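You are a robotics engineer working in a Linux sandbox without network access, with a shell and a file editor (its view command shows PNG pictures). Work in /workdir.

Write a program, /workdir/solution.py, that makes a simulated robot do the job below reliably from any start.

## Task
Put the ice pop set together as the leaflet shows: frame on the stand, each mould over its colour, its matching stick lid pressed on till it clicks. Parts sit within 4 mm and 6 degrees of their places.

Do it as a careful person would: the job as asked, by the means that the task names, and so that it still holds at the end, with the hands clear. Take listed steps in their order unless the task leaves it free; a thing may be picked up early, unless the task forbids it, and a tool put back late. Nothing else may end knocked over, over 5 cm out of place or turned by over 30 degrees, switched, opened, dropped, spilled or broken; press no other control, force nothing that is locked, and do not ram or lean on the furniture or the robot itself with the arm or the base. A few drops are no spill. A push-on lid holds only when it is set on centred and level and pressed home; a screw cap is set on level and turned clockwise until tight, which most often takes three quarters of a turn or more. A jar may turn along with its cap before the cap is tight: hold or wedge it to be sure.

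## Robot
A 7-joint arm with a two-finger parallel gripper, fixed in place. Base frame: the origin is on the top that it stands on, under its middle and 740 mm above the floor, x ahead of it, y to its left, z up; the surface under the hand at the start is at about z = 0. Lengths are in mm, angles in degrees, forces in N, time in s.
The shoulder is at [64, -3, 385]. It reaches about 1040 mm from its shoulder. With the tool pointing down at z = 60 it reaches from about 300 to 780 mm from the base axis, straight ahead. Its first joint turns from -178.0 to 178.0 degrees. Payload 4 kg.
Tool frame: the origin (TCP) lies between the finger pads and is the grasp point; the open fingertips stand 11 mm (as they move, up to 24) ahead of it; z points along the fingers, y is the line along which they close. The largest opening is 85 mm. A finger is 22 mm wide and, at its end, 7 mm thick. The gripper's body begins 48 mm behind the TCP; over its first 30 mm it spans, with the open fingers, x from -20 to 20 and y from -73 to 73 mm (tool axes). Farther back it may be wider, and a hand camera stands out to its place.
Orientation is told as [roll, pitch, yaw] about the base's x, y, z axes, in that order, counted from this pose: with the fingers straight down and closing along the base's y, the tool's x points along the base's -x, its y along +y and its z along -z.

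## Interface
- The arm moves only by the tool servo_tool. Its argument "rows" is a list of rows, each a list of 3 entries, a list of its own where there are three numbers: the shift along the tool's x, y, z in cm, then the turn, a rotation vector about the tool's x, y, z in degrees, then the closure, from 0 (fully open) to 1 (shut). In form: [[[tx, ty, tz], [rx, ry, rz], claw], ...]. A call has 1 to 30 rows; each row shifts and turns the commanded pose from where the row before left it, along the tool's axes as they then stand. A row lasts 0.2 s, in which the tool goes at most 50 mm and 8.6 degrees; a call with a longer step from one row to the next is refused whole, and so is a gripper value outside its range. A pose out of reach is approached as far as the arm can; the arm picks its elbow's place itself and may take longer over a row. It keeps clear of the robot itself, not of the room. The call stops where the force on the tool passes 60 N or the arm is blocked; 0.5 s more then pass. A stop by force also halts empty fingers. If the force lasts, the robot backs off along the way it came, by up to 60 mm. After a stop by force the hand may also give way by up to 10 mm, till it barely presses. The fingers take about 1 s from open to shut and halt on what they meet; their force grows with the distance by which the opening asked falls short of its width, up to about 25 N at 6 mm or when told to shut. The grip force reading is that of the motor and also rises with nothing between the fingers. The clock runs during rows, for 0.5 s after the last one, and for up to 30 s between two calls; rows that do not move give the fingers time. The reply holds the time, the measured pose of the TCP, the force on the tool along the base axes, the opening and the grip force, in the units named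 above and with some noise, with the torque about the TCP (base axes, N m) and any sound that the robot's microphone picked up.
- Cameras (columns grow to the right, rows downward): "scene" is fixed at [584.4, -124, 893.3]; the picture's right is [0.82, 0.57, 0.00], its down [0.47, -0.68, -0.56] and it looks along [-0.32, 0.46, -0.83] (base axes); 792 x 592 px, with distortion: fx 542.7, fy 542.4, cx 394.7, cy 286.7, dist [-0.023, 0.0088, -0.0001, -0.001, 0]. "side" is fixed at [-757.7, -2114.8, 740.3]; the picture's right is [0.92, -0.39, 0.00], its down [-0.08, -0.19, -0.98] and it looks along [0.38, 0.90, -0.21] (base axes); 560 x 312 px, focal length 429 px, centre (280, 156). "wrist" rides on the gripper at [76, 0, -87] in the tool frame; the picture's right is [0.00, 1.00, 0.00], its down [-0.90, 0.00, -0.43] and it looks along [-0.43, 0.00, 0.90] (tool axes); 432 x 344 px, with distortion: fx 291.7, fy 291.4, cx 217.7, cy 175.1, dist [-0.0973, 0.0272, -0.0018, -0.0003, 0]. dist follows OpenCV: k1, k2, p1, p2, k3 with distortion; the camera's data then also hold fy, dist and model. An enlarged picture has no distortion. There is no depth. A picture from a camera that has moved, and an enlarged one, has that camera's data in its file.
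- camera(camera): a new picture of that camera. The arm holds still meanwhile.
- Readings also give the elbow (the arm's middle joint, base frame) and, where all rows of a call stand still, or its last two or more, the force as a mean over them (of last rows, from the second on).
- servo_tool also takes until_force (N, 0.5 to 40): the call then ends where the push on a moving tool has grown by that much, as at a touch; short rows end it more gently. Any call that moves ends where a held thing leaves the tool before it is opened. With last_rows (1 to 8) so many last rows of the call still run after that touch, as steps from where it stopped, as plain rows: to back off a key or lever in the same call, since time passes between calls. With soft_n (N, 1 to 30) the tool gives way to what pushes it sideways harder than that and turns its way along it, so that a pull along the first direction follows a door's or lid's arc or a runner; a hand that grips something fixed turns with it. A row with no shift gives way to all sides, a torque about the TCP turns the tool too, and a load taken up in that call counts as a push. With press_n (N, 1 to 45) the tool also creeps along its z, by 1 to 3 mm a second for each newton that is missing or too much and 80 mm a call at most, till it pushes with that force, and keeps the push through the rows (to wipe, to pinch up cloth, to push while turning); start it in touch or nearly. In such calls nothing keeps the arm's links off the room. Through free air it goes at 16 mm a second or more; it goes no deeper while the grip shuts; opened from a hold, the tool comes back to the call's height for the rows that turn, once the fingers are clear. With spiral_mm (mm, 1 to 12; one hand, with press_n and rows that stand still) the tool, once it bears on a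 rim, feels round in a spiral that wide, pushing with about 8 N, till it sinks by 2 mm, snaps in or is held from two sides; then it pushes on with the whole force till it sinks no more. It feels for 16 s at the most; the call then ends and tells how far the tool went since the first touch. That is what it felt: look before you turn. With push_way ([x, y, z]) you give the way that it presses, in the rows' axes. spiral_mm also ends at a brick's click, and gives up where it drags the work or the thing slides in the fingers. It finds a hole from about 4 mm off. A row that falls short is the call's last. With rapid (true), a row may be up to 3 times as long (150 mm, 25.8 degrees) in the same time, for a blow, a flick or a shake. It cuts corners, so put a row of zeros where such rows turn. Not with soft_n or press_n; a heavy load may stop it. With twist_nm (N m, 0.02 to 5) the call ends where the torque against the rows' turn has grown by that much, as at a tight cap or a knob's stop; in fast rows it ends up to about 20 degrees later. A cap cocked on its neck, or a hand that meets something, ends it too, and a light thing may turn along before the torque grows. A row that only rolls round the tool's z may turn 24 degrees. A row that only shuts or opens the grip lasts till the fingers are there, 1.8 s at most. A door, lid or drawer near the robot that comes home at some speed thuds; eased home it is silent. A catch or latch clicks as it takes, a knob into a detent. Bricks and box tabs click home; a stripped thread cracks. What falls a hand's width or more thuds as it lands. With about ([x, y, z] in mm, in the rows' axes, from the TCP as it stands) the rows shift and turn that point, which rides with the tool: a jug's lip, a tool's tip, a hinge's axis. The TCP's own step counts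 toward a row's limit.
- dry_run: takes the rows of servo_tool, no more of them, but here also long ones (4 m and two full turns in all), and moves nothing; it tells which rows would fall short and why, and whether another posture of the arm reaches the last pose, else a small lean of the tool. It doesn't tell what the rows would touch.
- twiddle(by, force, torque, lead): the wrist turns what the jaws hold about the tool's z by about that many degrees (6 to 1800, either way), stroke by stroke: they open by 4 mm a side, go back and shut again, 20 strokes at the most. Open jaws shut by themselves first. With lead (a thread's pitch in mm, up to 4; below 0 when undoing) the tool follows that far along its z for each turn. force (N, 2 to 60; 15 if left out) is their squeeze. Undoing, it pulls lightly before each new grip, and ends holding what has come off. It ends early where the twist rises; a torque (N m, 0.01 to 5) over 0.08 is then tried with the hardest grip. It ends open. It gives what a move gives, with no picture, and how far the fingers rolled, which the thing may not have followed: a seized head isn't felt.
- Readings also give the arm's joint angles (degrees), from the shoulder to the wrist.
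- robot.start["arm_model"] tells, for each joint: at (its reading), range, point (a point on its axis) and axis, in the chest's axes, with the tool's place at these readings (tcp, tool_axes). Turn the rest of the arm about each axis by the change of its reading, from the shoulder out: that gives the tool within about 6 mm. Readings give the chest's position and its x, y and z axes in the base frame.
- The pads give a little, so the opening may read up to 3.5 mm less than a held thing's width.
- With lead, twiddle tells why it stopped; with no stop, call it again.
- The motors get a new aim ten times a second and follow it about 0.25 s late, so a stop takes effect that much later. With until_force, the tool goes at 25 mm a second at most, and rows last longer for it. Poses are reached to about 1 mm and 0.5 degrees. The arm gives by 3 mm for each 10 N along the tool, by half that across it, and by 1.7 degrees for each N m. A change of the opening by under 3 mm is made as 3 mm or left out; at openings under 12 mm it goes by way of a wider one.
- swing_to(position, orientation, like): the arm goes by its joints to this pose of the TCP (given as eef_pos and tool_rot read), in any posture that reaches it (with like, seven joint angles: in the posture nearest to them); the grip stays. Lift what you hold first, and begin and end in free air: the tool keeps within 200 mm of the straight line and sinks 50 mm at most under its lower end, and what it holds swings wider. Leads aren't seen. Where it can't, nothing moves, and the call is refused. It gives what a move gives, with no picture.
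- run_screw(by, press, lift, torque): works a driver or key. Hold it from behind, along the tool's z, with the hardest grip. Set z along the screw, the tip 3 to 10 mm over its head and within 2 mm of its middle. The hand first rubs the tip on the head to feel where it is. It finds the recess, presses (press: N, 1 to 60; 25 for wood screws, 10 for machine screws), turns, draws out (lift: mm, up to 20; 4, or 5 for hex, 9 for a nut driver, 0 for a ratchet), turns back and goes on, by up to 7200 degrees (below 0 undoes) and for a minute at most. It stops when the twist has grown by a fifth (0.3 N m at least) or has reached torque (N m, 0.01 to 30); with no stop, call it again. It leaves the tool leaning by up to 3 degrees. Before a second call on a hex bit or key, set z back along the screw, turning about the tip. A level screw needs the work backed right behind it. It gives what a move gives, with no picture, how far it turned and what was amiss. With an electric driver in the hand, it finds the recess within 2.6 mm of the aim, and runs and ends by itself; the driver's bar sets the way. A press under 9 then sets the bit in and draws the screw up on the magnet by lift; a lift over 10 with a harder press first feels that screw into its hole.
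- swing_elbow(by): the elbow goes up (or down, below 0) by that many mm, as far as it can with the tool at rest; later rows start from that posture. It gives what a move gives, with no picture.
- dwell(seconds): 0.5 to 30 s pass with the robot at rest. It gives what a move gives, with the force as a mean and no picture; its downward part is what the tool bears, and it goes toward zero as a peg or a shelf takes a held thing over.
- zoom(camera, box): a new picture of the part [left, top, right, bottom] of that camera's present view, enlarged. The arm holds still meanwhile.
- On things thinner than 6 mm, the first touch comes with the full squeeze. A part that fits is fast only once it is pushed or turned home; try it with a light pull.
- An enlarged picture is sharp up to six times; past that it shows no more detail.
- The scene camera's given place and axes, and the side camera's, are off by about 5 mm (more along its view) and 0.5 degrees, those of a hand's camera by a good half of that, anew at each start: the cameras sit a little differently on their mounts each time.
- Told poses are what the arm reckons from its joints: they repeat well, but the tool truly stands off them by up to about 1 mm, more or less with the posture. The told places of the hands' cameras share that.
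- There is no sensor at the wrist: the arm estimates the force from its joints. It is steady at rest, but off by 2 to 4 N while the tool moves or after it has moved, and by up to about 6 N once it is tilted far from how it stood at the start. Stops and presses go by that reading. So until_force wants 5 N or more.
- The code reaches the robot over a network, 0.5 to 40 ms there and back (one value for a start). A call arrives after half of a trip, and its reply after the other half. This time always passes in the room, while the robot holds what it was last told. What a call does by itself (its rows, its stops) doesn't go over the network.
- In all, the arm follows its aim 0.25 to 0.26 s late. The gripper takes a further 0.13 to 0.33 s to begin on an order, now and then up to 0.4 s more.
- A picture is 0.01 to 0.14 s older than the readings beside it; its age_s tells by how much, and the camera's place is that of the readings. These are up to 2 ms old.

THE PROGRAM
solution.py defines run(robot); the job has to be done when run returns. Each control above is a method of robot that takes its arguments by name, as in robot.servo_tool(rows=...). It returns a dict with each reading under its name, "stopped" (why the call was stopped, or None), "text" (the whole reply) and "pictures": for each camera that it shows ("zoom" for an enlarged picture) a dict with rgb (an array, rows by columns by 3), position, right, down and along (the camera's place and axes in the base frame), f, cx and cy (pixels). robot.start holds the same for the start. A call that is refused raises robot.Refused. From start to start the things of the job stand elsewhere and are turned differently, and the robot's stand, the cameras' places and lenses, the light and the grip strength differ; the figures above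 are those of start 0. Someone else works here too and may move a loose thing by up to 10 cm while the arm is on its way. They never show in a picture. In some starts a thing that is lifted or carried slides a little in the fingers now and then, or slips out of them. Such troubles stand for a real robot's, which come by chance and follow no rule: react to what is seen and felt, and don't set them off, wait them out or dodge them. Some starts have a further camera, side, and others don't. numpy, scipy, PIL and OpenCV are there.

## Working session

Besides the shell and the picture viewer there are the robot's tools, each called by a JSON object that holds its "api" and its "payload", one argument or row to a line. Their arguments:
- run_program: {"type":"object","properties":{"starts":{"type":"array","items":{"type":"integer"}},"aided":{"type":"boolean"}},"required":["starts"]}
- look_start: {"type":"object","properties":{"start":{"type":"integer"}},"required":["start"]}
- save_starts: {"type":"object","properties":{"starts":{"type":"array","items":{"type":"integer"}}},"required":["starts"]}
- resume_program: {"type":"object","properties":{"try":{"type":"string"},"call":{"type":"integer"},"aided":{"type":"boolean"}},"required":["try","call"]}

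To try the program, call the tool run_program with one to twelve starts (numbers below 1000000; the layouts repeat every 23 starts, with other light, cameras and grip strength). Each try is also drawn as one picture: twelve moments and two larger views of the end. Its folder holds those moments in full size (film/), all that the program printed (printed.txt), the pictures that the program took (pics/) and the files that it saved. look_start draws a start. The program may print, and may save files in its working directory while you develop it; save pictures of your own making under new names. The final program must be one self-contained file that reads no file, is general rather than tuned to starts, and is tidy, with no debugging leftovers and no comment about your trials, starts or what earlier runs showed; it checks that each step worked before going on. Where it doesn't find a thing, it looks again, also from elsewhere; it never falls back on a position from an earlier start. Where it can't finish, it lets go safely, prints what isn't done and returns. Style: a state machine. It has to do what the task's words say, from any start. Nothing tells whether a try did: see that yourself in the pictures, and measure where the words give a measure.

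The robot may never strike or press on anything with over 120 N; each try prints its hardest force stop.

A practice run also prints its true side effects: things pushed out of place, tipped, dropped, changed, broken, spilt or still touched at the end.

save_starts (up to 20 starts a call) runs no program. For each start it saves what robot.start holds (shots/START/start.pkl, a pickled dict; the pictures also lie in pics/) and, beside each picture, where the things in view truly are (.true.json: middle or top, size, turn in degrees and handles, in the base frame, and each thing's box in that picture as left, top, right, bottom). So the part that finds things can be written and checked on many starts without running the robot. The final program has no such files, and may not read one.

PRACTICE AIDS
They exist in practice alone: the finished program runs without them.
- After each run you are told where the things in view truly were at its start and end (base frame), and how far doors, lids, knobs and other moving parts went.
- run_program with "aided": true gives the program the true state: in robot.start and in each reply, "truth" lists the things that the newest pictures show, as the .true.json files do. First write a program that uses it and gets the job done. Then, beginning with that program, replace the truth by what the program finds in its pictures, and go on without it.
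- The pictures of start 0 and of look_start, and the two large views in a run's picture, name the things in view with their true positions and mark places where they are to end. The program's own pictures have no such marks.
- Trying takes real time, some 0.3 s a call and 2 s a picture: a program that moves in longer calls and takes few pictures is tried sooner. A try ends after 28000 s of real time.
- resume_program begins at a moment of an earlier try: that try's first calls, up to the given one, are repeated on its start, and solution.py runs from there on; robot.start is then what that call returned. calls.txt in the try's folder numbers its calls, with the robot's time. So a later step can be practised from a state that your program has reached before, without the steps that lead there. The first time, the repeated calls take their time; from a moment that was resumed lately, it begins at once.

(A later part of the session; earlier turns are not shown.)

```bash
cd /workdir; cat src/60_job.py
```

```text
# --------------------------------------------------------------------------- the state machine

MOST_SETBACKS = 12      # for one part
SNAP_LIMIT = 52.0       # the hardest press on a lid
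IN_JAWS = (2, 0.3, 4, 0.3, 2, 0.3)      # spreads for a held part, in the tool's axes
SLID_IN_JAWS = (6, 0.3, 6, 0.3, 8, 0.3)


class Job:
    """Each state is a method that returns the next one; a Setback leads to recover."""

    def __init__(self, robot):
        self.robot, self.arm, self.world = robot, Arm(robot), World()
        self.cameras = {"wrist": Camera(), "scene": Camera()}
        self.eye = inverse(self.arm.T) @ told_place(robot.start["pictures"]["wrist"])
        self.first_views = [self.view_of(robot.start, name) for name in self.cameras]
        self.part = self.move = self.origin = None
        self.held = self.held_bias = None       # the held part's pose in the tool's axes
        self.tries = self.inspections = self.setbacks = 0

    def run(self):
        state = self.unwind
        while state is not None:
            try:
                state = state()
            except (Setback, self.robot.Refused) as setback:
                print(f"{state.__name__}: {setback}")
                self.setbacks += 1
                state = self.recover if self.setbacks < 80 else None
        left = [part.name for part in self.world.parts if not part.done or part.T is None]
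        print("Not done: " + ", ".join(left) if left else "The ice pop set is put together.")

    # ---- looking and travelling

    def view_of(self, reply, camera):
        """The hand camera's place is reckoned from the tool's, so that what it sees agrees with the fingers."""
        picture = reply["pictures"][camera]
        told = self.arm.T @ self.eye if camera == "wrist" else told_place(picture)
        return View(picture, self.cameras[camera], told, self.arm.screens())

    def look(self, camera="wrist"):
        view = self.view_of(self.robot.camera(camera=camera), camera)
        if self.held is not None:
            self.part.T = self.arm.T @ self.held
        if camera == "wrist" and self.world.board is not None:
            self.world.notice_changes(view, None if self.held is None else self.part)
        return view

    def airspace(self):
        """What the empty hand keeps clear of: all that is known, and wherever a part could have been put."""
        return self.world.obstacles() + [Box((-2000, -2000, 0), (2000, 2000, HIGHEST_PART))]

    def way_to(self, target):
        """The legs of a free way that the arm can follow, or None."""
        if self.held is None:
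            opening = round(max(self.arm.width, WIDEST * (1 - self.arm.claw)))
            legs = route(self.arm.aim, target, hand_skin(opening), self.airspace())
        else:
            skin = loaded_skin(self.part.shape, inverse(self.held), self.move.grip.width)
            legs = route(self.arm.aim, target, skin, self.world.obstacles(self.part))
        return legs if legs is not None and self.arm.reaches(legs) else None

    def go_to_any(self, targets):
        """Go to the first of some poses to which there is a way; tells whether there was one."""
        for target in itertools.islice(targets, 6):
            legs = self.way_to(target)
            if legs is not None:
                for leg in legs:
                    self.arm.move(leg)
                return True
        return False

    def travel(self, target):
        if not self.go_to_any([target]):
            raise Setback("there is no free way")

    def untwist(self):
        """Should the elbow have sunk, go up to the middle of the arm's range and bring it back on top."""
        arm = self.arm
        if arm.is_twisted():
            azimuth = np.clip(posture(arm.aim)[0], -60, 60)
            high = self.go_to_any(pose_of(azimuth, radius, height, 0, 0, 0) for height in (450, 380) for radius in (400, 500))
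            if high and arm.is_twisted():
                arm.raise_elbow()

    def aimed(self, point, distance, lean, spin):
        """A tool pose from which the hand camera sees a point well above the fingers."""
        T = pose_of(heading(point - SHOULDER), 0, 0, *lean, spin)
        T[:3, 3] = point - T[:3, :3] @ apply(self.eye, distance * unit(np.array([0, -0.14, 1])))
        return T

    def is_free(self, T):
        return strain(T) < math.inf and clearance(apply(T, hand_skin(85)), self.airspace()) > 15

    def look_around(self, point, distance, count, part=None):
        """Views of a point from different sides."""
        leans = [(0, 0)] + [tilt * towards(a)[:2] for tilt in (20, 40, 58) for a in range(0, 360, 45)]
        poses = [self.aimed(point, distance, lean, spin) for lean in leans for spin in range(-100, 101, 40)]
        around = point + Box((-15, -15, 0), (15, 15, 30)).corners()
        screens = [box for box in self.world.obstacles(part) if 8 < box.distance(point) < 300]
        options = []
        for T in poses:
            eye = (T @ self.eye)[:3, 3]
            slant = angle_between(eye - point, UP)
            if slant < 60 and strain(T) < math.inf:
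                options.append((strain(T) + 0.4 * max(slant, 15) + 60 * hidden_by(screens, eye, around).mean(), T, eye))
        views = []

        def cost(option):
            alike = sum(max(0, 36 - angle_between(option[2] - point, view.eye - point)) for view in views)
            return option[0] + 3 * alike + 0.08 * gap(option[1], self.arm.aim)[1]

        self.arm.claw = 0.0
        for _ in range(count):
            self.untwist()
            if self.go_to_any(T for _, T, _ in sorted(options, key=cost) if self.is_free(T)):
                views.append(self.look())
        return views

    def sweep(self, part):
        """Wide views: of where the part last was, from the scene camera, then of all the table."""
        if part.last is not None:
            yield from self.look_around(part.middle() * (1, 1, 0) + (0, 0, 50), 380, 1, part)
        yield self.look("scene")
        for x, y in ((0, 0), (0, 300), (0, -300), (200, 450), (-220, 400), (0, 550), (-250, 100), (220, -350)):
            yield from self.look_around(apply(self.world.board, (x, y, 30)), 480, 1, part)
        yield self.look("scene")

    def hints(self, part, view):
        """Places at which a view suggests a part."""
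        if part is self.world.frame:
            fits = [self.world.fit(part, T, [view], LOOSE, 12)
                    for z in (28, 60) for T in frame_guesses(view, z, self.world.board[:3, 3])[:3]]
            best = max(fits, key=lambda fit: fit.points)
            return [best.T[:3, 3]] if best.support > 0.35 else []
        spots = [(view.on_level(pixel, 45), area) for pixel, area in self.world.stain(part, view).blobs]
        return [point for point, area in spots if point is not None and 250 < area / view.scale(point) ** 2 < 7000
                and (np.abs(apply(inverse(self.world.board), point)[:2]) < (420, 650)).all()][:2]

    def search(self, part):
        tried = []
        for view in self.sweep(part):
            for hint in self.hints(part, view):
                if sum(np.linalg.norm(hint - other) < 50 for other in tried) < 2:
                    tried.append(hint)
                    views = self.look_around(hint, 330 if part is self.world.frame else 250, 3, part)
                    if len(views) > 1 and any(self.world.recognise(part, views, anyhow) for anyhow in (False, True)):
                        return True
        return False

    # ---- getting to know the table

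    def unwind(self):
        """Rise, and roll the wrist back towards the middle of its range."""
        arm, spin = self.arm, posture(self.arm.aim)[5]
        if abs(spin) > 120 and spin * arm.joints[6] < 0:
            spin -= math.copysign(360, spin)
        risen = lifted(arm.aim, max(0.0, 340 - arm.aim[2, 3]))
        unwound = pose(rotation_of((0, 0, np.clip(spin, -90, 90) - spin)) @ risen[:3, :3], risen[:3, 3])
        arm.move(glide(arm.aim, risen, 40) + glide(risen, unwound, 40))
        return self.find_stand

    def find_stand(self):
        world, views = self.world, self.first_views
        for azimuth in (35, 0, 70, -35, -70, None):
            for view in views:
                T, slots = find_stand(view, STAND_TOP)
                if T is not None:
                    world.stand, world.stand_pose = Stand(slots), T
                    world.lay_out()
                    return self.calibrate
            if azimuth is not None:
                self.arm.move(swing(self.arm.aim, pose_of(azimuth, 370, 380, 0, 0, 0)))
                views = [self.look(name) for name in self.cameras]
        return None

    def calibrate(self):
        """Views of the stand with the hand turned and leant tell where the hand camera truly sits."""
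        world, views = self.world, []
        for lean, spin in (((0, 0), 80), ((28, 8), 20), ((0, 8), -70), ((-28, 8), -10)):
            poses = (self.aimed(world.stand_pose[:3, 3], distance, lean, spin) for distance in (260, 300, 350))
            if self.go_to_any(filter(self.is_free, poses)):
                views.append(self.look())
        sightings = [(T, slots) for T, slots in (find_stand(view, STAND_TOP) for view in views) if T is not None]
        if sightings:
            world.stand_pose, world.stand = sightings[0][0], Stand(sightings[0][1])
        T, support = calibrate(self.cameras["wrist"], world.stand, world.stand_pose, views)
        if len(views) < 3 or support < 0.6:
            self.cameras["wrist"].mount = np.eye(4)
            raise Setback("the stand's patches were not made out")
        world.stand_pose = T
        world.lay_out()
        return self.survey

    def survey(self):
        world, views = self.world, []
        for x, y, distance, count in ((40, -230, 380, 2), (105, 0, 330, 2), (-40, 290, 400, 2), (130, 330, 420, 2)):
            views += self.look_around(apply(world.board, (x, y, 45)), distance, count)
        leaflet = find_leaflet(views, world.board @ shift(x=208))
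        world.leaflet = leaflet.T if leaflet.support > 0.4 else None
        for part in (world.frame, *world.lids.values(), *world.moulds.values()):
            world.recognise(part, views[2:4] if part is world.frame else views)
        return self.choose

    # ---- one part after the other

    def choose(self):
        """Find what is lost, then take up the first part that is not in its place."""
        world = self.world
        for part in world.parts:
            if part.T is None and part.setbacks < MOST_SETBACKS:
                self.part = part
                part.setbacks += 0.25 if self.search(part) else MOST_SETBACKS / 2
                part.done = part.done and self.in_place(part)
                return self.choose
        for part in world.parts:
            base = world.base(part)
            if not part.done and part.setbacks < MOST_SETBACKS and (base is None or base.done):
                self.part = part
                return self.plan
        return self.inspect

    def in_place(self, part, distance=3.0, angle=4.0):
        world = self.world
        base = world.base(part)
        if part.T is None or (base is not None and base.T is None):
            return False
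        if part.shape is LID:
            if not part.clicked:
                return False
            distance, angle = 8.0, 10.0
        goal = nearest_twin(world.goal(part), part.T)
        centre = shift(*part.shape.centre)
        off, turned = gap(goal @ centre, part.T @ centre)
        return off < distance and turned < angle

    def plan(self):
        part = self.part
        if self.in_place(part):
            part.done = True
            return self.choose
        self.untwist()
        self.move = Planner(self.world, part).next_move()
        if self.move is None:
            part.setbacks += 2
            raise Setback(f"no way to move the {part.name} was found")
        if not self.within_reach(self.move):
            part.failed_picks.append(self.move.pick)
            part.setbacks += 0.25
            return self.choose
        return self.approach

    def within_reach(self, move):
        """Whether the arm can go through with a move, from the posture that it has."""
        coming = route(self.arm.aim, lifted(move.pick, HOVER), hand_skin(move.opening), self.airspace())
        place = move.target @ move.grip.T
        return coming is not None and self.arm.reaches([*coming, [move.pick], *move.legs, [place], [lifted(place, 90)]])

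    def approach(self):
        """Come over the part and make sure that it is still there."""
        part, move = self.part, self.move
        self.arm.claw = 1 - move.opening / WIDEST
        self.travel(lifted(move.pick, HOVER))
        view = self.look()
        if any(other.T is None and other.setbacks < MOST_SETBACKS for other in self.world.parts):
            return self.choose
        fit = self.world.fit(part, part.T, [view], EXACT)
        if fit.support < 0.5:
            fit = self.world.fit(part, part.T, [view], ROUGH)
            if fit.support < 0.8:
                raise Setback(f"the {part.name} is not where it was")
        distance, angle = gap(fit.T, part.T)
        move.pick, part.T = fit.T @ inverse(part.T) @ move.pick, fit.T
        if distance > 4 or angle > 5:
            part.setbacks += 0.25
            return self.choose
        return self.take

    def take(self):
        arm, part, move = self.arm, self.part, self.move
        arm.open(move.opening)
        arm.move(glide(arm.aim, lifted(move.pick, HOVER - 10), 10))
        if not arm.feel_down(move.pick, 3):
            raise Setback(f"the fingers met something on the way to the {part.name}")
        error = inverse(arm.T) @ move.pick
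        arm.close()
        if not max(move.grip.width - 4.5, 1.2) < arm.width < move.grip.width + 2.5:
            raise Setback(f"the jaws did not close on the {part.name}")
        self.origin, self.tries = part.T, 0
        if part.home is None:
            part.home = part.T
        self.held = shift(error[0, 3], 0, error[2, 3]) @ turn(y=vector_of(error[:3, :3])[1]) @ inverse(move.grip.T)
        fit = self.fit_in_hand(self.look(), self.held, IN_JAWS)
        bias = inverse(fit.T) @ arm.T @ self.held
        plausible = fit.support > 0.75 and np.less(gap(fit.T, arm.T @ self.held), (4, 2)).all()
        self.held_bias = bias if plausible else np.eye(4)
        return self.carry

    def fit_in_hand(self, view, held, spread):
        return self.world.fit(self.part, self.arm.T @ held, [view], spread, 6, self.arm.T[:3, :3])

    def sight_held(self, view):
        """Bring up to date the held part's pose, for it may have slid or turned between the pads."""
        fit = self.fit_in_hand(view, self.held, IN_JAWS)
        if fit.support < 0.7 or not self.move.grip.firm:
            pinch = shift(z=fingertip(self.arm.width) - 8)
            guesses = [shift(z=z) @ pinch @ turn(y=angle) @ inverse(pinch) @ self.held
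                       for z in (-8, 0, 8) for angle in range(-60, 61, 15)]
            slid = max((self.fit_in_hand(view, guess, SLID_IN_JAWS) for guess in guesses), key=merit)
            if slid.support > 0.88 and slid.points > 1.6 * fit.points:
                fit = slid
        if fit.support > 0.5:
            self.held = inverse(self.arm.T) @ fit.T @ self.held_bias
        self.part.T = self.arm.T @ self.held

    def seat(self):
        """The tool's pose with the held part at its target."""
        return self.move.target @ inverse(self.held)

    def carry(self):
        """Bring the part over its target, and look at both."""
        part, rise = self.part, self.part.shape.entry + 12
        self.travel(lifted(self.seat(), rise))
        view = self.look()
        before = self.seat()
        self.sight_held(view)
        if self.move.final:
            self.sight_target(view)
        width = self.move.grip.width
        if gap(before, self.seat())[1] > 6 and Planner(self.world, part).effort(self.seat(), width, width, rise) == math.inf:
            raise Setback(f"the {part.name} has turned in the jaws")
        self.arm.move(glide(self.arm.aim, lifted(self.seat(), rise - 4), 10))
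        return self.lower

    def sight_target(self, view):
        """Bring up to date the pose of what receives the held part."""
        world, part = self.world, self.part
        if part is not world.frame:
            fit = world.fit(world.frame, world.frame.T, [view], EXACT, 4)
            if fit.support > 0.6:
                world.frame.T = fit.T
        self.move.target = nearest_twin(world.goal(part), self.move.target)

    def lower(self):
        arm, part, seat, final = self.arm, self.part, self.seat(), self.move.final
        slack = {FRAME: 4.5, MOULD: 14, LID: 5.5}[part.shape] if final else 25
        bottom, arm.heard = lifted(seat, -OVERSHOOT), ""
        down = arm.feel_down(bottom, slack + OVERSHOOT)
        if not down and self.holds():
            arm.feel_around(9, 4)
            down = arm.T[2, 3] < seat[2, 3] + 1
            down = down or arm.feel_down(lifted(arm.aim, bottom[2, 3] - arm.aim[2, 3]), slack + OVERSHOOT)
        if not self.holds():
            raise Setback(f"the {part.name} slipped out")
        if not down and "snap" not in arm.heard:
            raise Setback(f"the {part.name} did not go down to its place")
        return self.press if final and part.shape is LID else self.release

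    def holds(self):
        return self.held is not None and self.arm.width > max(self.move.grip.width - 6, 1.2)

    def press(self):
        """Press the lid in small steps until it clicks, keeping the yielding arm on its line."""
        arm = self.arm
        line, start, free = arm.T[:3, 3].copy(), arm.aim, min(arm.force[2], 3.0)
        while "snap" not in arm.heard and arm.force[2] - free < SNAP_LIMIT and arm.aim[2, 3] > line[2] - 36:
            if arm.send([shift(*0.7 * (line - arm.T[:3, 3])[:2], -2.5) @ arm.aim]):
                break
        eased = lifted(start, arm.T[2, 3] + 0.5 - start[2, 3])
        arm.send(glide(arm.aim, eased, 8))
        return self.release

    def release(self):
        arm, part, move = self.arm, self.part, self.move
        part.T, part.clicked, self.held = move.target, "snap" in arm.heard, None
        part.setbacks += 0.5
        arm.open(move.grip.width + RELEASE_GAP)
        arm.move(glide(arm.aim, lifted(arm.aim, HOVER + 5), 25))
        return self.check

    def check(self):
        """See where the part has come to rest."""
        part = self.part
        view = self.look()
        fit = None if part.T is None else self.world.fit(part, part.T, [view], EXACT)
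        if fit is None or fit.support < 0.5:
            raise Setback(f"the {part.name} is not as it was set down")
        part.T = fit.T
        return self.choose

    def recover(self):
        """After a setback: go on with what is still held; else let go, rise and look anew."""
        arm, part = self.arm, self.part
        if part is not None:
            part.setbacks += 1
        if self.holds():
            self.tries += 1
            if self.tries < 5:
                arm.move(glide(arm.aim, lifted(arm.aim, 12), 10))
                return self.carry if self.tries == 1 else self.replan
            arm.feel_down(lifted(arm.aim, -arm.aim[2, 3]), 0)
        if self.held is not None:
            part.T, self.held = arm.T @ self.held, None
        elif self.move is not None and gap(arm.T, self.move.pick)[0] < HOVER - 5:
            part.failed_picks.append(self.move.pick)
        if arm.claw == 1:
            arm.open(arm.width + RELEASE_GAP)
        if arm.aim[2, 3] < 170:
            arm.send(glide(arm.aim, lifted(arm.aim, min(70, 180 - arm.aim[2, 3])), 25))
        if part is None:
            return self.unwind if self.setbacks < 4 else None
        part.lose()
        return self.choose

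    def replan(self):
        """The held part will not go to its target: leave it where it can be taken anew."""
        move, planner = self.move, Planner(self.world, self.part)
        picks = [(0, Grip(inverse(self.held), move.grip.width, 0, False), self.arm.aim, move.opening)]
        self.move = ((self.tries == 2 and planner.onwards(picks)) or planner.laid_down(picks)
                     or dataclasses.replace(move, target=self.origin, final=False))
        return self.carry

    def inspect(self):
        """A last look at the whole set."""
        world = self.world
        self.inspections += 1
        views = self.look_around(apply(world.stand_pose, (0, 0, 70)), 320, 3)
        doubtful = False
        for part in world.parts:
            if part.done and part.T is not None and not world.covered(part):
                fit = world.fit(part, part.T, views, ROUGH, 4)
                if fit.support > 0.45:
                    part.T = fit.T
                if fit.support <= 0.45 or not self.in_place(part, 4, 6):
                    part.lose()
            doubtful |= part.done and part.T is None
        return self.choose if doubtful and self.inspections < 3 else self.withdraw

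    def withdraw(self):
        self.travel(pose_of(heading(self.world.stand_pose[:3, 3] - SHOULDER), 420, 330, 0, 0, 0))


def run(robot):
    Job(robot).run()
```

```bash
cd /workdir; cat src/00_head.py src/10_shapes.py
```

```text
"""Put the ice pop set together: frame on the stand, moulds over their colours, lids clicked on.

Parts are found by fitting their shapes to the cameras' pictures. The hand camera is calibrated on
the stand's colour patches. A planner picks grips that the arm can reach without touching anything;
a part that cannot go to its place in one grip is first set down nearby and taken anew.
Lengths are in mm, angles in degrees, forces in N. Poses are 4 x 4 matrices in the base frame.
"""
import dataclasses
import functools
import itertools
import math

import cv2
import numpy as np
from scipy.spatial.transform import Rotation

# ------------------------------------------------------------------------------------ geometry

UP = np.array([0.0, 0.0, 1.0])
TOOL_DOWN = np.diag([-1.0, 1.0, -1.0])


def pose(rotation=None, position=(0, 0, 0)):
    T = np.eye(4)
    if rotation is not None:
        T[:3, :3] = rotation
    T[:3, 3] = position
    return T


def shift(x=0.0, y=0.0, z=0.0):
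    return pose(None, (x, y, z))


def rotation_of(vector):
    return cv2.Rodrigues(np.radians(np.asarray(vector, float)))[0]


def vector_of(rotation):
    return Rotation.from_matrix(rotation).as_rotvec(degrees=True)


def turn(x=0.0, y=0.0, z=0.0):
    return pose(rotation_of((x, y, z)))


def nudge(step):
    """The small motion given by three shifts and a rotation vector."""
    return pose(rotation_of(step[3:]), step[:3])


def inverse(T):
    return pose(T[:3, :3].T, -T[:3, :3].T @ T[:3, 3])


def apply(T, points):
    return np.asarray(points, float) @ T[:3, :3].T + T[:3, 3]


def unit(v):
    return v / (np.linalg.norm(v, axis=-1, keepdims=True) + 1e-12)


def wrap(angle):
    return (angle + 180.0) % 360.0 - 180.0


def angle_between(a, b):
    return math.degrees(math.acos(max(-1.0, min(1.0, float(unit(a) @ unit(b))))))


def heading(v):
    return math.degrees(math.atan2(v[1], v[0]))


def towards(azimuth):
    return np.array([math.cos(math.radians(azimuth)), math.sin(math.radians(azimuth)), 0.0])


def gap(A, B):
    """Distance and angle between two poses."""
    cosine = (np.trace(A[:3, :3].T @ B[:3, :3]) - 1) / 2
    return np.linalg.norm(A[:3, 3] - B[:3, 3]), math.degrees(math.acos(max(-1.0, min(1.0, cosine))))


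def levelled(T):
    """The pose with its z axis made upright."""
    return pose(rotation_of((0, 0, heading(T[:3, 0]))), T[:3, 3])


def nearest_twin(T, other):
    """All parts look the same after half a turn: the one of the two poses that is nearer to other."""
    return T if T[:3, 0] @ other[:3, 0] >= 0 else T @ turn(z=180)


class Box:
    """A block between two corners, given in the axes of a pose."""

    def __init__(self, low, high, T=None):
        low, high = np.asarray(low, float), np.asarray(high, float)
        self.half = (high - low) / 2
        self.T = (np.eye(4) if T is None else T) @ pose(None, (low + high) / 2)

    def moved(self, T):
        return Box(-self.half, self.half, T @ self.T)

    def local(self, points):
        return (points - self.T[:3, 3]) @ self.T[:3, :3]

    def distance(self, points):
        beyond = np.abs(self.local(points)) - self.half
        return np.linalg.norm(np.maximum(beyond, 0), axis=-1) + np.minimum(beyond.max(axis=-1), 0)

    def hides(self, eye, points, margin=1.0):
        """Which of the points have this block between them and the eye."""
        start = self.local(eye)
        way = self.local(points) - start
        way[np.abs(way) < 1e-9] = 1e-9
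        a, b = (-self.half - margin - start) / way, (self.half + margin - start) / way
        enter, leave = np.minimum(a, b).max(axis=1), np.maximum(a, b).min(axis=1)
        return (enter < leave) & (leave > 0) & (enter < 1 - 2 * margin / np.linalg.norm(way, axis=1))

    def corners(self):
        return apply(self.T, np.array(list(itertools.product((-1, 1), repeat=3))) * self.half)

    def skin(self, spacing):
        """Points that cover the block's surface."""
        axes = [np.linspace(-h, h, max(2, math.ceil(2 * h / spacing) + 1)) for h in self.half]
        grid = np.stack(np.meshgrid(*axes, indexing="ij"), axis=-1).reshape(-1, 3)
        return apply(self.T, grid[(np.abs(grid) >= self.half - 1e-6).any(axis=1)])


def hidden_by(boxes, eye, points):
    hidden = np.zeros(len(points), bool)
    for box in boxes:
        hidden |= box.hides(eye, points)
    return hidden



def clearance(points, boxes, enough=20.0):
    """The least distance between the points and the blocks; more than enough is not told apart."""
    least, low, high = enough, points.min(axis=0), points.max(axis=0)
    for box in boxes:
        middle, extent = box.T[:3, 3], np.abs(box.T[:3, :3]) @ box.half + least
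        if (middle + extent > low).all() and (middle - extent < high).all():
            near = points[points[:, 2] < middle[2] + extent[2]]
            near = near[(np.abs(near - middle) < extent).all(axis=1)]
            if len(near):
                least = min(least, box.distance(near).min())
                if least < 0:
                    break
    return least

# -------------------------------------------------------------------------- shapes of the parts
# Each has its x along its wide side and its z up as it is put together.

SLOTS = [(x, y) for y in (36.0, -36.0) for x in (-68.0, 0.0, 68.0)]
PINS = [(x, y) for x in (-108.0, 108.0) for y in (-52.0, 52.0)]
FRAME_SEAT = 44.0       # the seated frame's top face over the stand's plate
PIN_TOP = 50.0
MOULD_HEIGHT = 85.0
STICK_LENGTH = 61.0     # from the underside of a lid's flange
PLUG_DEPTH = 8.0
STEP_ORDER = ("yellow", "orange", "red", "purple", "blue", "green")     # as in the leaflet


def rounded(half_x, half_y, radius, z=0.0, steps=5):
    """The corners of a rounded rectangle, anticlockwise."""
    ring = []
    for quarter, (sx, sy) in enumerate(((1, 1), (-1, 1), (-1, -1), (1, -1))):
        for a in np.radians(90 * quarter + np.linspace(0, 90, steps)):
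            ring.append((sx * (half_x - radius) + radius * math.cos(a),
                         sy * (half_y - radius) + radius * math.sin(a), z))
    return np.array(ring)


def rounded_block(half_x, half_y, low, high, radius):
    rings = []
    for a in np.radians((0, 45, 90)):
        inset, rise = radius * (1 - math.cos(a)), radius * (1 - math.sin(a))
        for z in (low + rise, high - rise):
            rings.append(rounded(half_x - inset, half_y - inset, radius - inset, z, 3))
    return np.unique(np.vstack(rings).round(3), axis=0)


def along_ring(ring, spacing):
    """Evenly spaced points on a closed polygon, and the polygon's direction at each."""
    closed = np.vstack([ring, ring[:1]])
    run = np.r_[0, np.cumsum(np.linalg.norm(np.diff(closed, axis=0), axis=1))]
    at = np.linspace(0, run[-1], max(8, int(run[-1] / spacing)), endpoint=False) + 0.01
    side = np.searchsorted(run, at) - 1
    way = unit(closed[side + 1] - closed[side])
    return closed[side] + way * (at - run[side])[:, None], way


def rims(rings, spacing, hole):
    """Edges of a flat face that looks along z: points, and the way off the face at each."""
    points, ways = (np.vstack(v) for v in zip(*(along_ring(ring, spacing) for ring in rings)))
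    return points, np.cross(ways, UP) * (-1 if hole else 1)


def sharp_rims(edges, eye):
    """Those edges of a face whose wall is turned away from the eye, so that they show sharply."""
    points, off = edges
    sight = unit(eye - points)
    keep = ((sight * off).sum(axis=1) < 0.03) & (sight[:, 2] > 0.25)
    return points[keep], np.cross(UP, off[keep]), off[keep]


class Stand:
    """Its origin is the middle of the plate's top. What is fitted are the six colour patches."""
    centre = np.zeros(3)
    posts = [Box((x - 7, y - 7, 0), (x + 7, y + 7, 38)) for x, y in PINS]
    pins = [Box((x - 3.5, y - 3.5, 38), (x + 3.5, y + 3.5, PIN_TOP)) for x, y in PINS]
    plate = Box((-120, -65, -8), (120, 65, 0))

    def __init__(self, slots):
        self.slots = slots
        around = np.linspace(0, 2 * math.pi, 40, endpoint=False)
        c, s = np.cos(around), np.sin(around)
        patch = np.c_[26 * c, 16 * s, 0 * c] / ((c ** 4 + s ** 4) ** 0.25)[:, None]
        self.patches = {colour: rims([patch + (*at, 0)], 5, False) for colour, at in slots.items()}

    def outlines(self, eye, spacing, colour):
        return [(points, np.cross(UP, off), off, patch) for patch, (points, off) in self.patches.items()]


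class Leaflet:
    """The leaning card. Its origin is the middle of its front edge; x points to its back."""
    centre = np.zeros(3)
    corners = np.array([[0, 210, 0], [0, -210, 0], [185, -210, 265], [185, 210, 265]], float)
    face = turn(y=-heading((185, 265)))
    boxes = [Box((0, -212, -12), (325, 212, 2), face), Box((0, -212, 0), (195, 212, 4)),
             Box((100, -212, 0), (195, 212, 140)), Box((170, -212, 0), (195, 212, 265))]

    def outlines(self, eye, spacing, colour):
        points, way = along_ring(self.corners, 8.0)
        return [(points, way, np.cross(self.face[:3, 2], way) * -1, None)]


# A part's holds are the ways to take it: the width, a cost, and where the jaws meet it, with y along
# their line and z towards the hand. Its rests are the attitudes in which it can lie. entry is how far
# above its place it is clear of what receives it.

ACROSS = turn(z=90)


class Frame:
    """Its origin is the middle of the plate's top face."""
    name, entry = "frame", 12.0
    centre = np.zeros(3)
    handle = Box((-38, -6, 0), (38, 6, 18))
    boxes = ([Box((-118, a, -6), (118, b, 0)) for a, b in ((-62, -48), (-24, 24), (48, 62))]
             + [Box((a, -62, -6), (b, 62, 0)) for a, b in ((-118, -90), (-46, -22), (22, 46), (90, 118))] + [handle])
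    skin = np.vstack([Box((-118, -62, -6), (118, 62, 0)).skin(9), handle.skin(9)])
    edges = [np.vstack(v) for v in zip(
        rims([rounded(22.25, 12.25, 5.2) + (x, y, 0) for x, y in SLOTS], 3.5, True),
        rims([rounded(4.25, 4.25, 4.24) + (x, y, 0) for x, y in PINS], 3.0, True),
        rims([rounded(118, 62, 0.5)], 6.0, False))]
    holds = [(12, 0, shift(z=13))]
    rests = [np.eye(4)]

    def outlines(self, eye, spacing, colour):
        points, way, off = sharp_rims(self.edges, eye)
        shown = ~self.handle.hides(eye, points)
        return [(points[shown], way[shown], off[shown], None)]


class Solid:
    """A coloured part made of convex pieces, each given by its corner points."""
    pieces = []
    centre = np.zeros(3)

    def outlines(self, eye, spacing, colour):
        ahead = unit(self.centre - eye)
        across = unit(np.cross(ahead, np.eye(3)[np.abs(ahead).argmin()]))
        axes = np.c_[across, np.cross(ahead, across), ahead]

        def flat(points):
            seen = (points - eye) @ axes
            return (seen[:, :2] / seen[:, 2:] * np.linalg.norm(self.centre - eye)).astype(np.float32)

        rings = [piece[cv2.convexHull(flat(piece), returnPoints=False)[:, 0]] for piece in self.pieces]
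        found = []
        for ring in rings:
            points, way = along_ring(ring, spacing)
            keep = np.linalg.norm(np.cross(way, unit(points - eye)), axis=1) > 0.2
            for other in rings:
                if other is not ring:
                    border = flat(other)
                    keep &= np.array([cv2.pointPolygonTest(border, p.tolist(), True) < -0.05 for p in flat(points)])
            found.append((points[keep], way[keep], (points - ring.mean(axis=0))[keep]))
        return [(*(np.vstack(v) for v in zip(*found)), colour)]


class Mould(Solid):
    """Its origin is the middle of its foot."""
    name, entry = "mould", FRAME_SEAT
    centre = np.array([0, 0, MOULD_HEIGHT / 2])
    pieces = [np.vstack([rounded(18.7, 8.7, 4.5), rounded(20.5, 10.5, 5.5, 2.8), rounded(21.6, 11.75, 6.3, MOULD_HEIGHT)])]
    boxes = [Box((-22, -12, 0), (22, 12, MOULD_HEIGHT))]
    skin = boxes[0].skin(8)
    mouth = rims([rounded(19.1, 9.2, 4.5, MOULD_HEIGHT)], 1.3, True)
    holds = [(24, 0, shift(z=72.5)), (44, 14, ACROSS @ shift(z=72.5)),
             (23, 30, shift(z=45)), (43, 30, ACROSS @ shift(z=45)),
             (22, 36, shift(z=20)), (42, 36, ACROSS @ shift(z=20))]
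    rests = [np.eye(4), turn(x=89), turn(y=89), turn(x=180)]

    def outlines(self, eye, spacing, colour):
        """Seen at a grazing angle the glossy walls lose their colour; then only the near end counts."""
        (points, way, off, _), = super().outlines(eye, spacing, colour)
        near_end = points[:, 2] > MOULD_HEIGHT - 0.5 if eye[2] > 0 else points[:, 2] < 3
        keep = near_end | (np.abs(unit(eye - points)[:, 2]) < 0.82)
        return [(points[keep], way[keep], off[keep], colour), (*sharp_rims(self.mouth, eye), None)]


class Lid(Solid):
    """Its origin is the middle of the flange's underside, which comes to lie on the mould's rim."""
    name, entry = "lid", STICK_LENGTH
    centre = np.array([0, 0, 5.0])
    pieces = [rounded_block(13, 6, 0, 33, 2.8), rounded_block(24.7, 14.75, -0.5, 3, 1.2),
              rounded_block(18.3, 8.3, -PLUG_DEPTH, 1, 1.4), rounded_block(6, 1.5, -STICK_LENGTH, -6, 1.2)]
    boxes = [Box(piece.min(axis=0), piece.max(axis=0)) for piece in pieces]
    skin = np.vstack([box.skin(7) for box in boxes])
    holds = [(12, 0, shift(z=16)), (26, 12, ACROSS @ shift(z=16)),              # by the handle
             (12, 20, shift(z=24)), (26, 20, ACROSS @ shift(z=21)), (26, 28, ACROSS @ shift(z=26)),
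             (30, 60, shift(z=2)), (50, 65, ACROSS @ shift(z=2)),               # round the flange
             (12, 45, ACROSS @ shift(z=-24)), (12, 55, ACROSS @ shift(z=-50))]  # by the stick
    holds += [(12, 60, shift(x=x, z=z)) for x in (-8, 8) for z in (14, 24)]     # by the handle's edge
    holds += [(4, 80, turn(z=side) @ shift(y=reach, z=1.25) @ turn(x=-90))      # by the flange's edge
              for side, reach in ((0, 11.75), (90, 21.7), (180, 11.75), (270, 21.7))]
    rests = [np.eye(4), turn(x=107), turn(y=111)]


LEAFLET, FRAME, MOULD, LID = Leaflet(), Frame(), Mould(), Lid()
```

```bash
cd /workdir; cat src/30_arm.py src/40_world.py
```

```text
# ------------------------------------------------------------------------ the hand and the arm

SHOULDER = np.array([60.0, 0.0, 385.0])
UPPER_ARM, FOREARM, HAND_LENGTH = 421.0, 314.0, 309.5
WIDEST = 85.3
MOST_ROWS = 30          # in one call


class Setback(Exception):
    """A step did not work; the state machine recovers and tries anew."""


def fingertip(width):
    """How far the fingertips stand ahead of the TCP."""
    return math.sqrt(57 ** 2 - (width / 2 - 5) ** 2) - 32.4


def finger_boxes(width):
    """The fingers and the palm at an opening, in the tool's axes."""
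    tip, inner = fingertip(width), width / 2
    knee, root = np.array([0, inner + 26, tip - 52]), np.array([0, 63, -88])
    link = pose(rotation_of((heading((knee - root)[1:]), 0, 0)), root)
    finger = [Box((-11, inner, tip - 38), (11, inner + 7, tip)),
              Box((-7.5, inner + 7, tip - 42), (7.5, inner + 14, tip - 6.5)),
              Box((-19, inner, tip - 60), (19, inner + 32, tip - 40)),
              Box((-14, -6, -6), (14, np.linalg.norm(knee - root), 6), link)]
    return finger + [box.moved(turn(z=180)) for box in finger] + [Box((-20, -36, -85), (20, 36, -48))]


@functools.cache
def hand_skin(width):
    """Points that cover the whole hand with its camera, in the tool's axes."""
    body = [Box((-38, -42, -140), (38, 42, -80)), Box((-40, -40, -250), (40, 40, -140)),
            Box((-54, -15, -122), (-32, 15, -82)), Box((66, -14, -115), (100, 14, -80)),
            Box((35, -48, -175), (80, 48, -125))]
    wrist = 65 * unit(Box((-1, -1, -1), (1, 1, 1)).skin(0.5)) - HAND_LENGTH * UP
    return np.vstack([box.skin(7.5 if box.half.min() < 5 else 13) for box in finger_boxes(width)]
                     + [box.skin(20) for box in body] + [wrist])


def wrist_of(T):
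    """The wrist's place from the shoulder."""
    return T[:3, 3] - HAND_LENGTH * T[:3, 2] - SHOULDER


def elbow_of(wrist):
    """The elbow's highest place from the shoulder."""
    span = np.linalg.norm(wrist)
    along = min(UPPER_ARM, (UPPER_ARM ** 2 - FOREARM ** 2 + span ** 2) / (2 * span))
    return unit(wrist) * along + unit(UP - wrist * wrist[2] / span ** 2) * math.sqrt(UPPER_ARM ** 2 - along ** 2)


def posture(T):
    """A tool pose in the arm's terms: the wrist's azimuth and radius, the TCP's height, the tool's
    lean about two level axes, and its spin, which is zero with the camera on the far side."""
    wrist = wrist_of(T)
    rotation = rotation_of((0, 0, -heading(wrist))) @ T[:3, :3]
    lean = unit(np.cross(-UP, rotation[:, 2])) * angle_between(-UP, rotation[:, 2])
    spin = heading(rotation_of(-lean) @ rotation[:, 0])
    return np.array([heading(wrist), math.hypot(*wrist[:2]), T[2, 3], lean[0], lean[1], spin])


def pose_of(azimuth, radius, height, lean_x, lean_y, spin):
    """The tool pose that belongs to a posture."""
    T = turn(z=azimuth) @ turn(lean_x, lean_y) @ turn(z=spin + 180) @ pose(TOOL_DOWN)
    T[:3, 3] = SHOULDER + radius * towards(azimuth) + HAND_LENGTH * T[:3, 2]
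    T[2, 3] = height
    return T


def strain(T):
    """How awkward a tool pose is for the arm; infinite where it is out of reach."""
    wrist = wrist_of(T)
    span = np.linalg.norm(wrist)
    if not 250 < span < 727 or math.hypot(*wrist[:2]) < 170 or abs(heading(wrist)) > 100:
        return math.inf
    spin = abs(posture(T)[5])
    if angle_between(wrist - elbow_of(wrist), T[:3, 2]) > 108 or spin > 135:
        return math.inf
    return 0.4 * max(0, span - 695) + 0.3 * max(0, 270 - span) + 0.02 * spin + 0.3 * max(0, spin - 100)


def lifted(T, rise):
    return shift(z=rise) @ T


def glide(A, B, step, turn_step=7.5):
    """Poses on a straight line from A to B."""
    distance, angle = gap(A, B)
    count = max(1, math.ceil(distance / step), math.ceil(angle / turn_step))
    way, spin = B[:3, 3] - A[:3, 3], vector_of(A[:3, :3].T @ B[:3, :3])
    return [pose(A[:3, :3] @ rotation_of(spin * k / count), A[:3, 3] + way * k / count) for k in range(1, count + 1)]


def swing(A, B, step=40.0, turn_step=7.5):
    """Poses from A to B on which the wrist goes round the shoulder and does not wind up."""
    start, end = posture(A), posture(B)
    count = 4
    while True:
        poses = [pose_of(*(start + (end - start) * k / count)) for k in range(count + 1)]
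        longest = np.max([np.divide(gap(a, b), (step, turn_step)) for a, b in itertools.pairwise(poses)])
        if longest <= 1:
            return poses[1:]
        count = math.ceil(count * longest)


class Arm:
    """The robot's motions. aim is the commanded pose and T the measured one."""

    def __init__(self, robot):
        self.robot, self.claw, self.heard = robot, 0.0, ""
        self.read(robot.start)
        self.aim = self.T

    def read(self, reply):
        rotation = Rotation.from_euler("xyz", reply["tool_rot"], degrees=True).as_matrix()
        self.T = pose(rotation @ TOOL_DOWN, reply["eef_pos"])
        self.width, self.joints, self.elbow = reply["grip_width"], reply["joint angles"], reply["elbow"]
        self.force = np.array(reply.get("mean force", reply["force"]), float)
        self.heard += str(reply.get("heard", ""))
        self.reply = reply

    def rows(self, poses):
        steps = [inverse(A) @ B for A, B in itertools.pairwise([self.aim, *poses])]
        return [[(step[:3, 3] / 10).tolist(), vector_of(step[:3, :3]).tolist(), self.claw] for step in steps]

    def reaches(self, legs):
        """Whether the arm, from the posture that it has, can follow these runs of poses."""
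        stride = math.ceil(sum(map(len, legs)) / (MOST_ROWS - len(legs)))
        poses = [T for leg in legs for T in leg[::-stride][::-1]]
        return not poses or "would fall short" not in self.robot.dry_run(rows=self.rows(poses))

    def send(self, poses, **options):
        """Go through the poses; tells whether the motion was stopped on the way."""
        for first in range(0, len(poses), MOST_ROWS):
            batch = poses[first:first + MOST_ROWS]
            self.read(self.robot.servo_tool(rows=self.rows(batch), **options))
            self.aim = self.T if self.reply["stopped"] else batch[-1]
            if self.reply["stopped"]:
                return True
        return False

    def move(self, poses):
        """A motion through free air."""
        trust = 0.7 if gap(self.aim, poses[-1])[0] > 100 else 0.3
        stopped = self.send(poses)
        if not stopped and not self.has_arrived():
            stopped = self.send([self.aim] * 3)
        if stopped or not self.has_arrived():
            self.aim = self.T
            raise Setback((self.reply["stopped"] or "the arm did not get to its pose").split(";")[0])
        drift = vector_of(self.aim[:3, :3].T @ self.T[:3, :3])
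        self.aim = pose(self.aim[:3, :3] @ rotation_of(0.25 * drift),
                        self.aim[:3, 3] + trust * (self.T[:3, 3] - self.aim[:3, 3]))

    def is_twisted(self):
        """Whether the elbow has sunk to one side."""
        return self.elbow[2] < SHOULDER[2] + elbow_of(wrist_of(self.T))[2] - 150

    def raise_elbow(self):
        attitude = Rotation.from_matrix(self.aim[:3, :3] @ TOOL_DOWN).as_euler("xyz", degrees=True)
        like = [heading(self.aim[:3, 3] - SHOULDER), 20, 0, 95, 0, 65, 0]
        self.read(self.robot.swing_to(position=self.aim[:3, 3].tolist(), orientation=attitude.tolist(), like=like))
        self.aim = self.T

    def has_arrived(self):
        return np.less(gap(self.aim, self.T), (4, 2)).all()

    def feel_down(self, target, slack):
        """Go down to a pose until a touch; tells whether the tool came within slack of its height.

        The force reading may deceive, so an early touch counts only if the tool stops there twice.
        """
        touch = math.inf
        while self.send(glide(self.aim, target, 5.0), until_force=7) and self.T[2, 3] - target[2, 3] > slack:
            if self.T[2, 3] > touch - 1.5 or "left the tool" in self.reply["stopped"]:
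                return False
            touch = self.T[2, 3]
        return True

    def feel_around(self, force, radius):
        """Bear down and feel round for a hole."""
        way = (self.aim[:3, :3].T @ -UP).tolist()
        self.send([self.aim] * 2, press_n=force, spiral_mm=radius, push_way=way)
        self.aim = self.T

    def open(self, width):
        self.claw = float(np.clip(1 - width / WIDEST, 0, 1))
        if abs(self.width - width) > 2:
            self.send([self.aim])

    def close(self):
        self.claw = 1.0
        self.send([self.aim])

    def screens(self):
        return [box.moved(self.T) for box in finger_boxes(self.width)]


# ------------------------------------------------------------------------------ what is where

BOARD_TOP = 14.0
STAND_TOP = 22.0
HOLDER_TOP = 72.0       # of the block in which the lids stand
HIGHEST_PART = 118.0    # of a loose part that is not yet on the stand
TABLE_AND_ROBOT = [Box((-2000, -2000, -50), (2000, 2000, 0)), Box((-130, -190, 0), (135, 190, 105)),
                   Box((-10, -70, 0), (130, 70, 450))]
EXACT = (4, 4, 0.3, 0.2, 0.2, 4)        # spreads for a fit: a part that can only slide and turn
ROUGH = (3, 3, 3, 2, 2, 3)              # a part that may be a little off in every way
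LOOSE = (8, 8, 8, 10, 10, 10)           # a part that may lie in any way


class Part:
    """A loose part. T is its pose, or None while it has to be looked for.

    last is where it last was, and home where it was first taken from.
    """

    def __init__(self, shape, colour=None):
        self.shape, self.colour = shape, colour
        self.name = f"{colour} {shape.name}" if colour else shape.name
        self.T = self.last = self.home = None
        self.done = self.clicked = False
        self.setbacks, self.failed_picks = 0, []

    def lose(self):
        if self.T is not None:
            self.T, self.last = None, self.T

    def boxes(self):
        return [] if self.T is None else [box.moved(self.T) for box in self.shape.boxes]

    def middle(self):
        return apply(self.last if self.T is None else self.T, self.shape.centre)


class World:
    """The table with the board, its fittings, the stand and the parts.

    The board's pose has its origin on the table, x towards the leaflet and y towards the moulds.
    """

    def __init__(self):
        self.stand = self.stand_pose = self.board = self.leaflet = None
        self.fittings = []
        self.frame = Part(FRAME)
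        self.moulds = {colour: Part(MOULD, colour) for colour in STEP_ORDER}
        self.lids = {colour: Part(LID, colour) for colour in STEP_ORDER}
        self.parts = [self.frame, *self.moulds.values(), *self.lids.values()]

    def lay_out(self):
        """The board and what is fixed to it, from the stand, whose orange patch is on the leaflet's side."""
        across = self.stand_pose[:3, 1] * np.sign(self.stand.slots["orange"][1])
        self.board = shift(*self.stand_pose[:2, 3]) @ turn(z=heading(across)) @ shift(x=75)
        blocks = [((-180, -410, 0), (180, 410, BOARD_TOP)), ((-92, -362, 0), (132, -193, HOLDER_TOP))]
        blocks += [((45, y - 5, 0), (165, y + 5, 22)) for y in (-34, 34)]
        blocks += [((x - 17, y - 27, 0), (x + 17, y + 27, 32)) for x in (-55, 20, 95) for y in (235, 320)]
        self.fittings = [Box(low, high, self.board) for low, high in blocks]

    def obstacles(self, *without):
        boxes = TABLE_AND_ROBOT + self.fittings
        if self.stand is not None:
            boxes += [box.moved(self.stand_pose) for box in (Stand.plate, *Stand.posts, *Stand.pins)]
        if self.leaflet is not None:
            boxes += [box.moved(self.leaflet) for box in LEAFLET.boxes]
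        elif self.board is not None:
            boxes += [box.moved(self.board @ shift(x=195, y=y)) for box in LEAFLET.boxes for y in (-100, 100)]
        return boxes + [box for part in self.parts if part not in without for box in part.boxes()]

    def patch(self, colour):
        x, y = self.stand.slots[colour]
        return Box((x - 26, y - 16, -1), (x + 26, y + 16, 0), self.stand_pose)

    def kin(self, part):
        """Blocks for the other things of a part's colour."""
        if part.colour is None:
            return []
        others = [other for other in self.parts if other.colour == part.colour and other is not part]
        return [self.patch(part.colour)] + [box for other in others for box in other.boxes()]

    def stain(self, part, view):
        known = [box.corners() for box in self.kin(part)]
        if self.leaflet is not None:
            known.append(apply(self.leaflet, LEAFLET.corners))
        return Stain(view, part.colour, known)

    def base(self, part):
        """The part that receives a part."""
        return {FRAME: None, MOULD: self.frame, LID: self.moulds.get(part.colour)}[part.shape]

    def goal(self, part):
        """A part's place, on the part that receives it."""
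        if part is self.frame:
            return self.stand_pose @ shift(z=FRAME_SEAT)
        if part.shape is LID:
            return self.moulds[part.colour].T @ shift(z=MOULD_HEIGHT)
        T = nearest_twin(levelled(self.frame.T), self.stand_pose) @ shift(*self.stand.slots[part.colour])
        T[2, 3] = self.stand_pose[2, 3]
        return T

    def fit(self, part, guess, views, spread, reach=6.0, axes=None):
        centre = apply(guess, part.shape.centre)
        facing = [view for view in views if view.inside(view.project(centre), -10)] or views[:1]
        screens = [box for box in self.obstacles(part) if box.distance(centre) < 220]
        return Fit(part.shape, guess, facing, part.colour, spread, reach, axes, screens, self.kin(part))

    def levels(self, part, T, feet):
        """The heights at which a part's feet may rest."""
        if part.shape is LID and T[2, 2] > 0.9:
            return {HOLDER_TOP + PLUG_DEPTH - STICK_LENGTH}
        tops = [(box, round(box.corners()[:, 2].max())) for box in self.obstacles(part)]
        return {top for box, top in tops if box.distance(feet * (1, 1, 0) + (0, 0, top)).min() < 1}

    def settle(self, part, fit, views):
        """The fit made exact where the part rests in a steady attitude, as it must unless something props it."""
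        shape, centre = part.shape, apply(fit.T, part.shape.centre)
        ups = [fit.T[:3, :3] @ (rest @ twin)[2, :3] for rest in shape.rests for twin in (np.eye(4), turn(z=180))]
        up = max(ups, key=lambda up: up[2])
        tilt = angle_between(up, UP)
        T = shift(*centre) @ turn(*unit(np.cross(up, UP)) * tilt) @ shift(*-centre) @ fit.T
        points = apply(T, np.vstack(shape.pieces) if part.colour else shape.skin)
        lowest = points[:, 2].min()
        levels = [z for z in self.levels(part, T, points[points[:, 2] < lowest + 1]) if abs(z - lowest) < 7]
        if tilt > 14 or not levels:
            return fit
        props = [box for box in self.obstacles(part) if box.corners()[:, 2].max() > min(levels) + 3]
        propped = tilt > 4 and clearance(apply(fit.T, shape.skin), props) < 3
        settled = max((self.fit(part, lifted(T, z - lowest), views, EXACT, 5) for z in levels), key=merit)
        return settled if settled.points > (0.92 if propped else 0.6) * fit.points else fit

    def recognise(self, part, views, anyhow=False):
        """Find a part in views from different sides; anyhow allows for any attitude."""
        if part is self.frame:
            guesses = [T for z in ((28, 66, 46) if anyhow else (28,)) for T in frame_guesses(views[0], z, self.board[:3, 3])]
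            fits = [self.fit(part, T, views, LOOSE, 12) for T in guesses]
            fits = [self.fit(part, fit.T, views, LOOSE) for fit in sorted(fits, key=lambda fit: -fit.points)[:3]]
        else:
            attitudes = [turn(z=yaw) @ rest for rest in part.shape.rests
                         for yaw in range(0, 180 if abs(rest[2, 2]) > 0.9 else 360, 15)]
            if anyhow:
                attitudes += [pose(R) for R in Rotation.random(700, rng=0).as_matrix()]
            stains = [self.stain(part, view) for view in views]
            guesses = [T for centre in meeting_points(stains) for T in silhouette_guesses(part.shape, stains, centre, attitudes)]
            fits = [self.fit(part, T, views, LOOSE, 8) for T in guesses + ([] if part.last is None else [part.last])]
            if fits and part.shape is MOULD:
                T = max(fits, key=merit).T
                fits = [self.fit(part, guess, views, LOOSE, 4) for guess in (T, T @ shift(z=MOULD_HEIGHT) @ turn(x=180))]
        best = max(fits, key=merit, default=None)
        if best is not None and best.support > 0.62 and best.seen > 0.4:
            part.T = self.settle(part, best, views).T
        return part.T is not None

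    def covered(self, part):
        """A mould under its lid hardly shows; the lid's pose vouches for it."""
        return part.shape is MOULD and self.lids[part.colour].done

    def notice_changes(self, view, held=None):
        """Give up the pose of each coloured part that a view should show but does not."""
        for part in self.parts:
            if part.colour and part.T is not None and part is not held and not self.covered(part):
                box = part.shape.boxes[0]
                points = Box(-0.6 * box.half, 0.6 * box.half, part.T @ box.T).skin(8)
                shown = view.shows(points, self.obstacles(part))
                pale = shown.mean() > 0.5 and view.sample(view.masks[part.colour], view.project(points[shown])).mean() < 0.4
                if pale and self.fit(part, part.T, [view], EXACT).support < 0.6:
                    part.lose()
```

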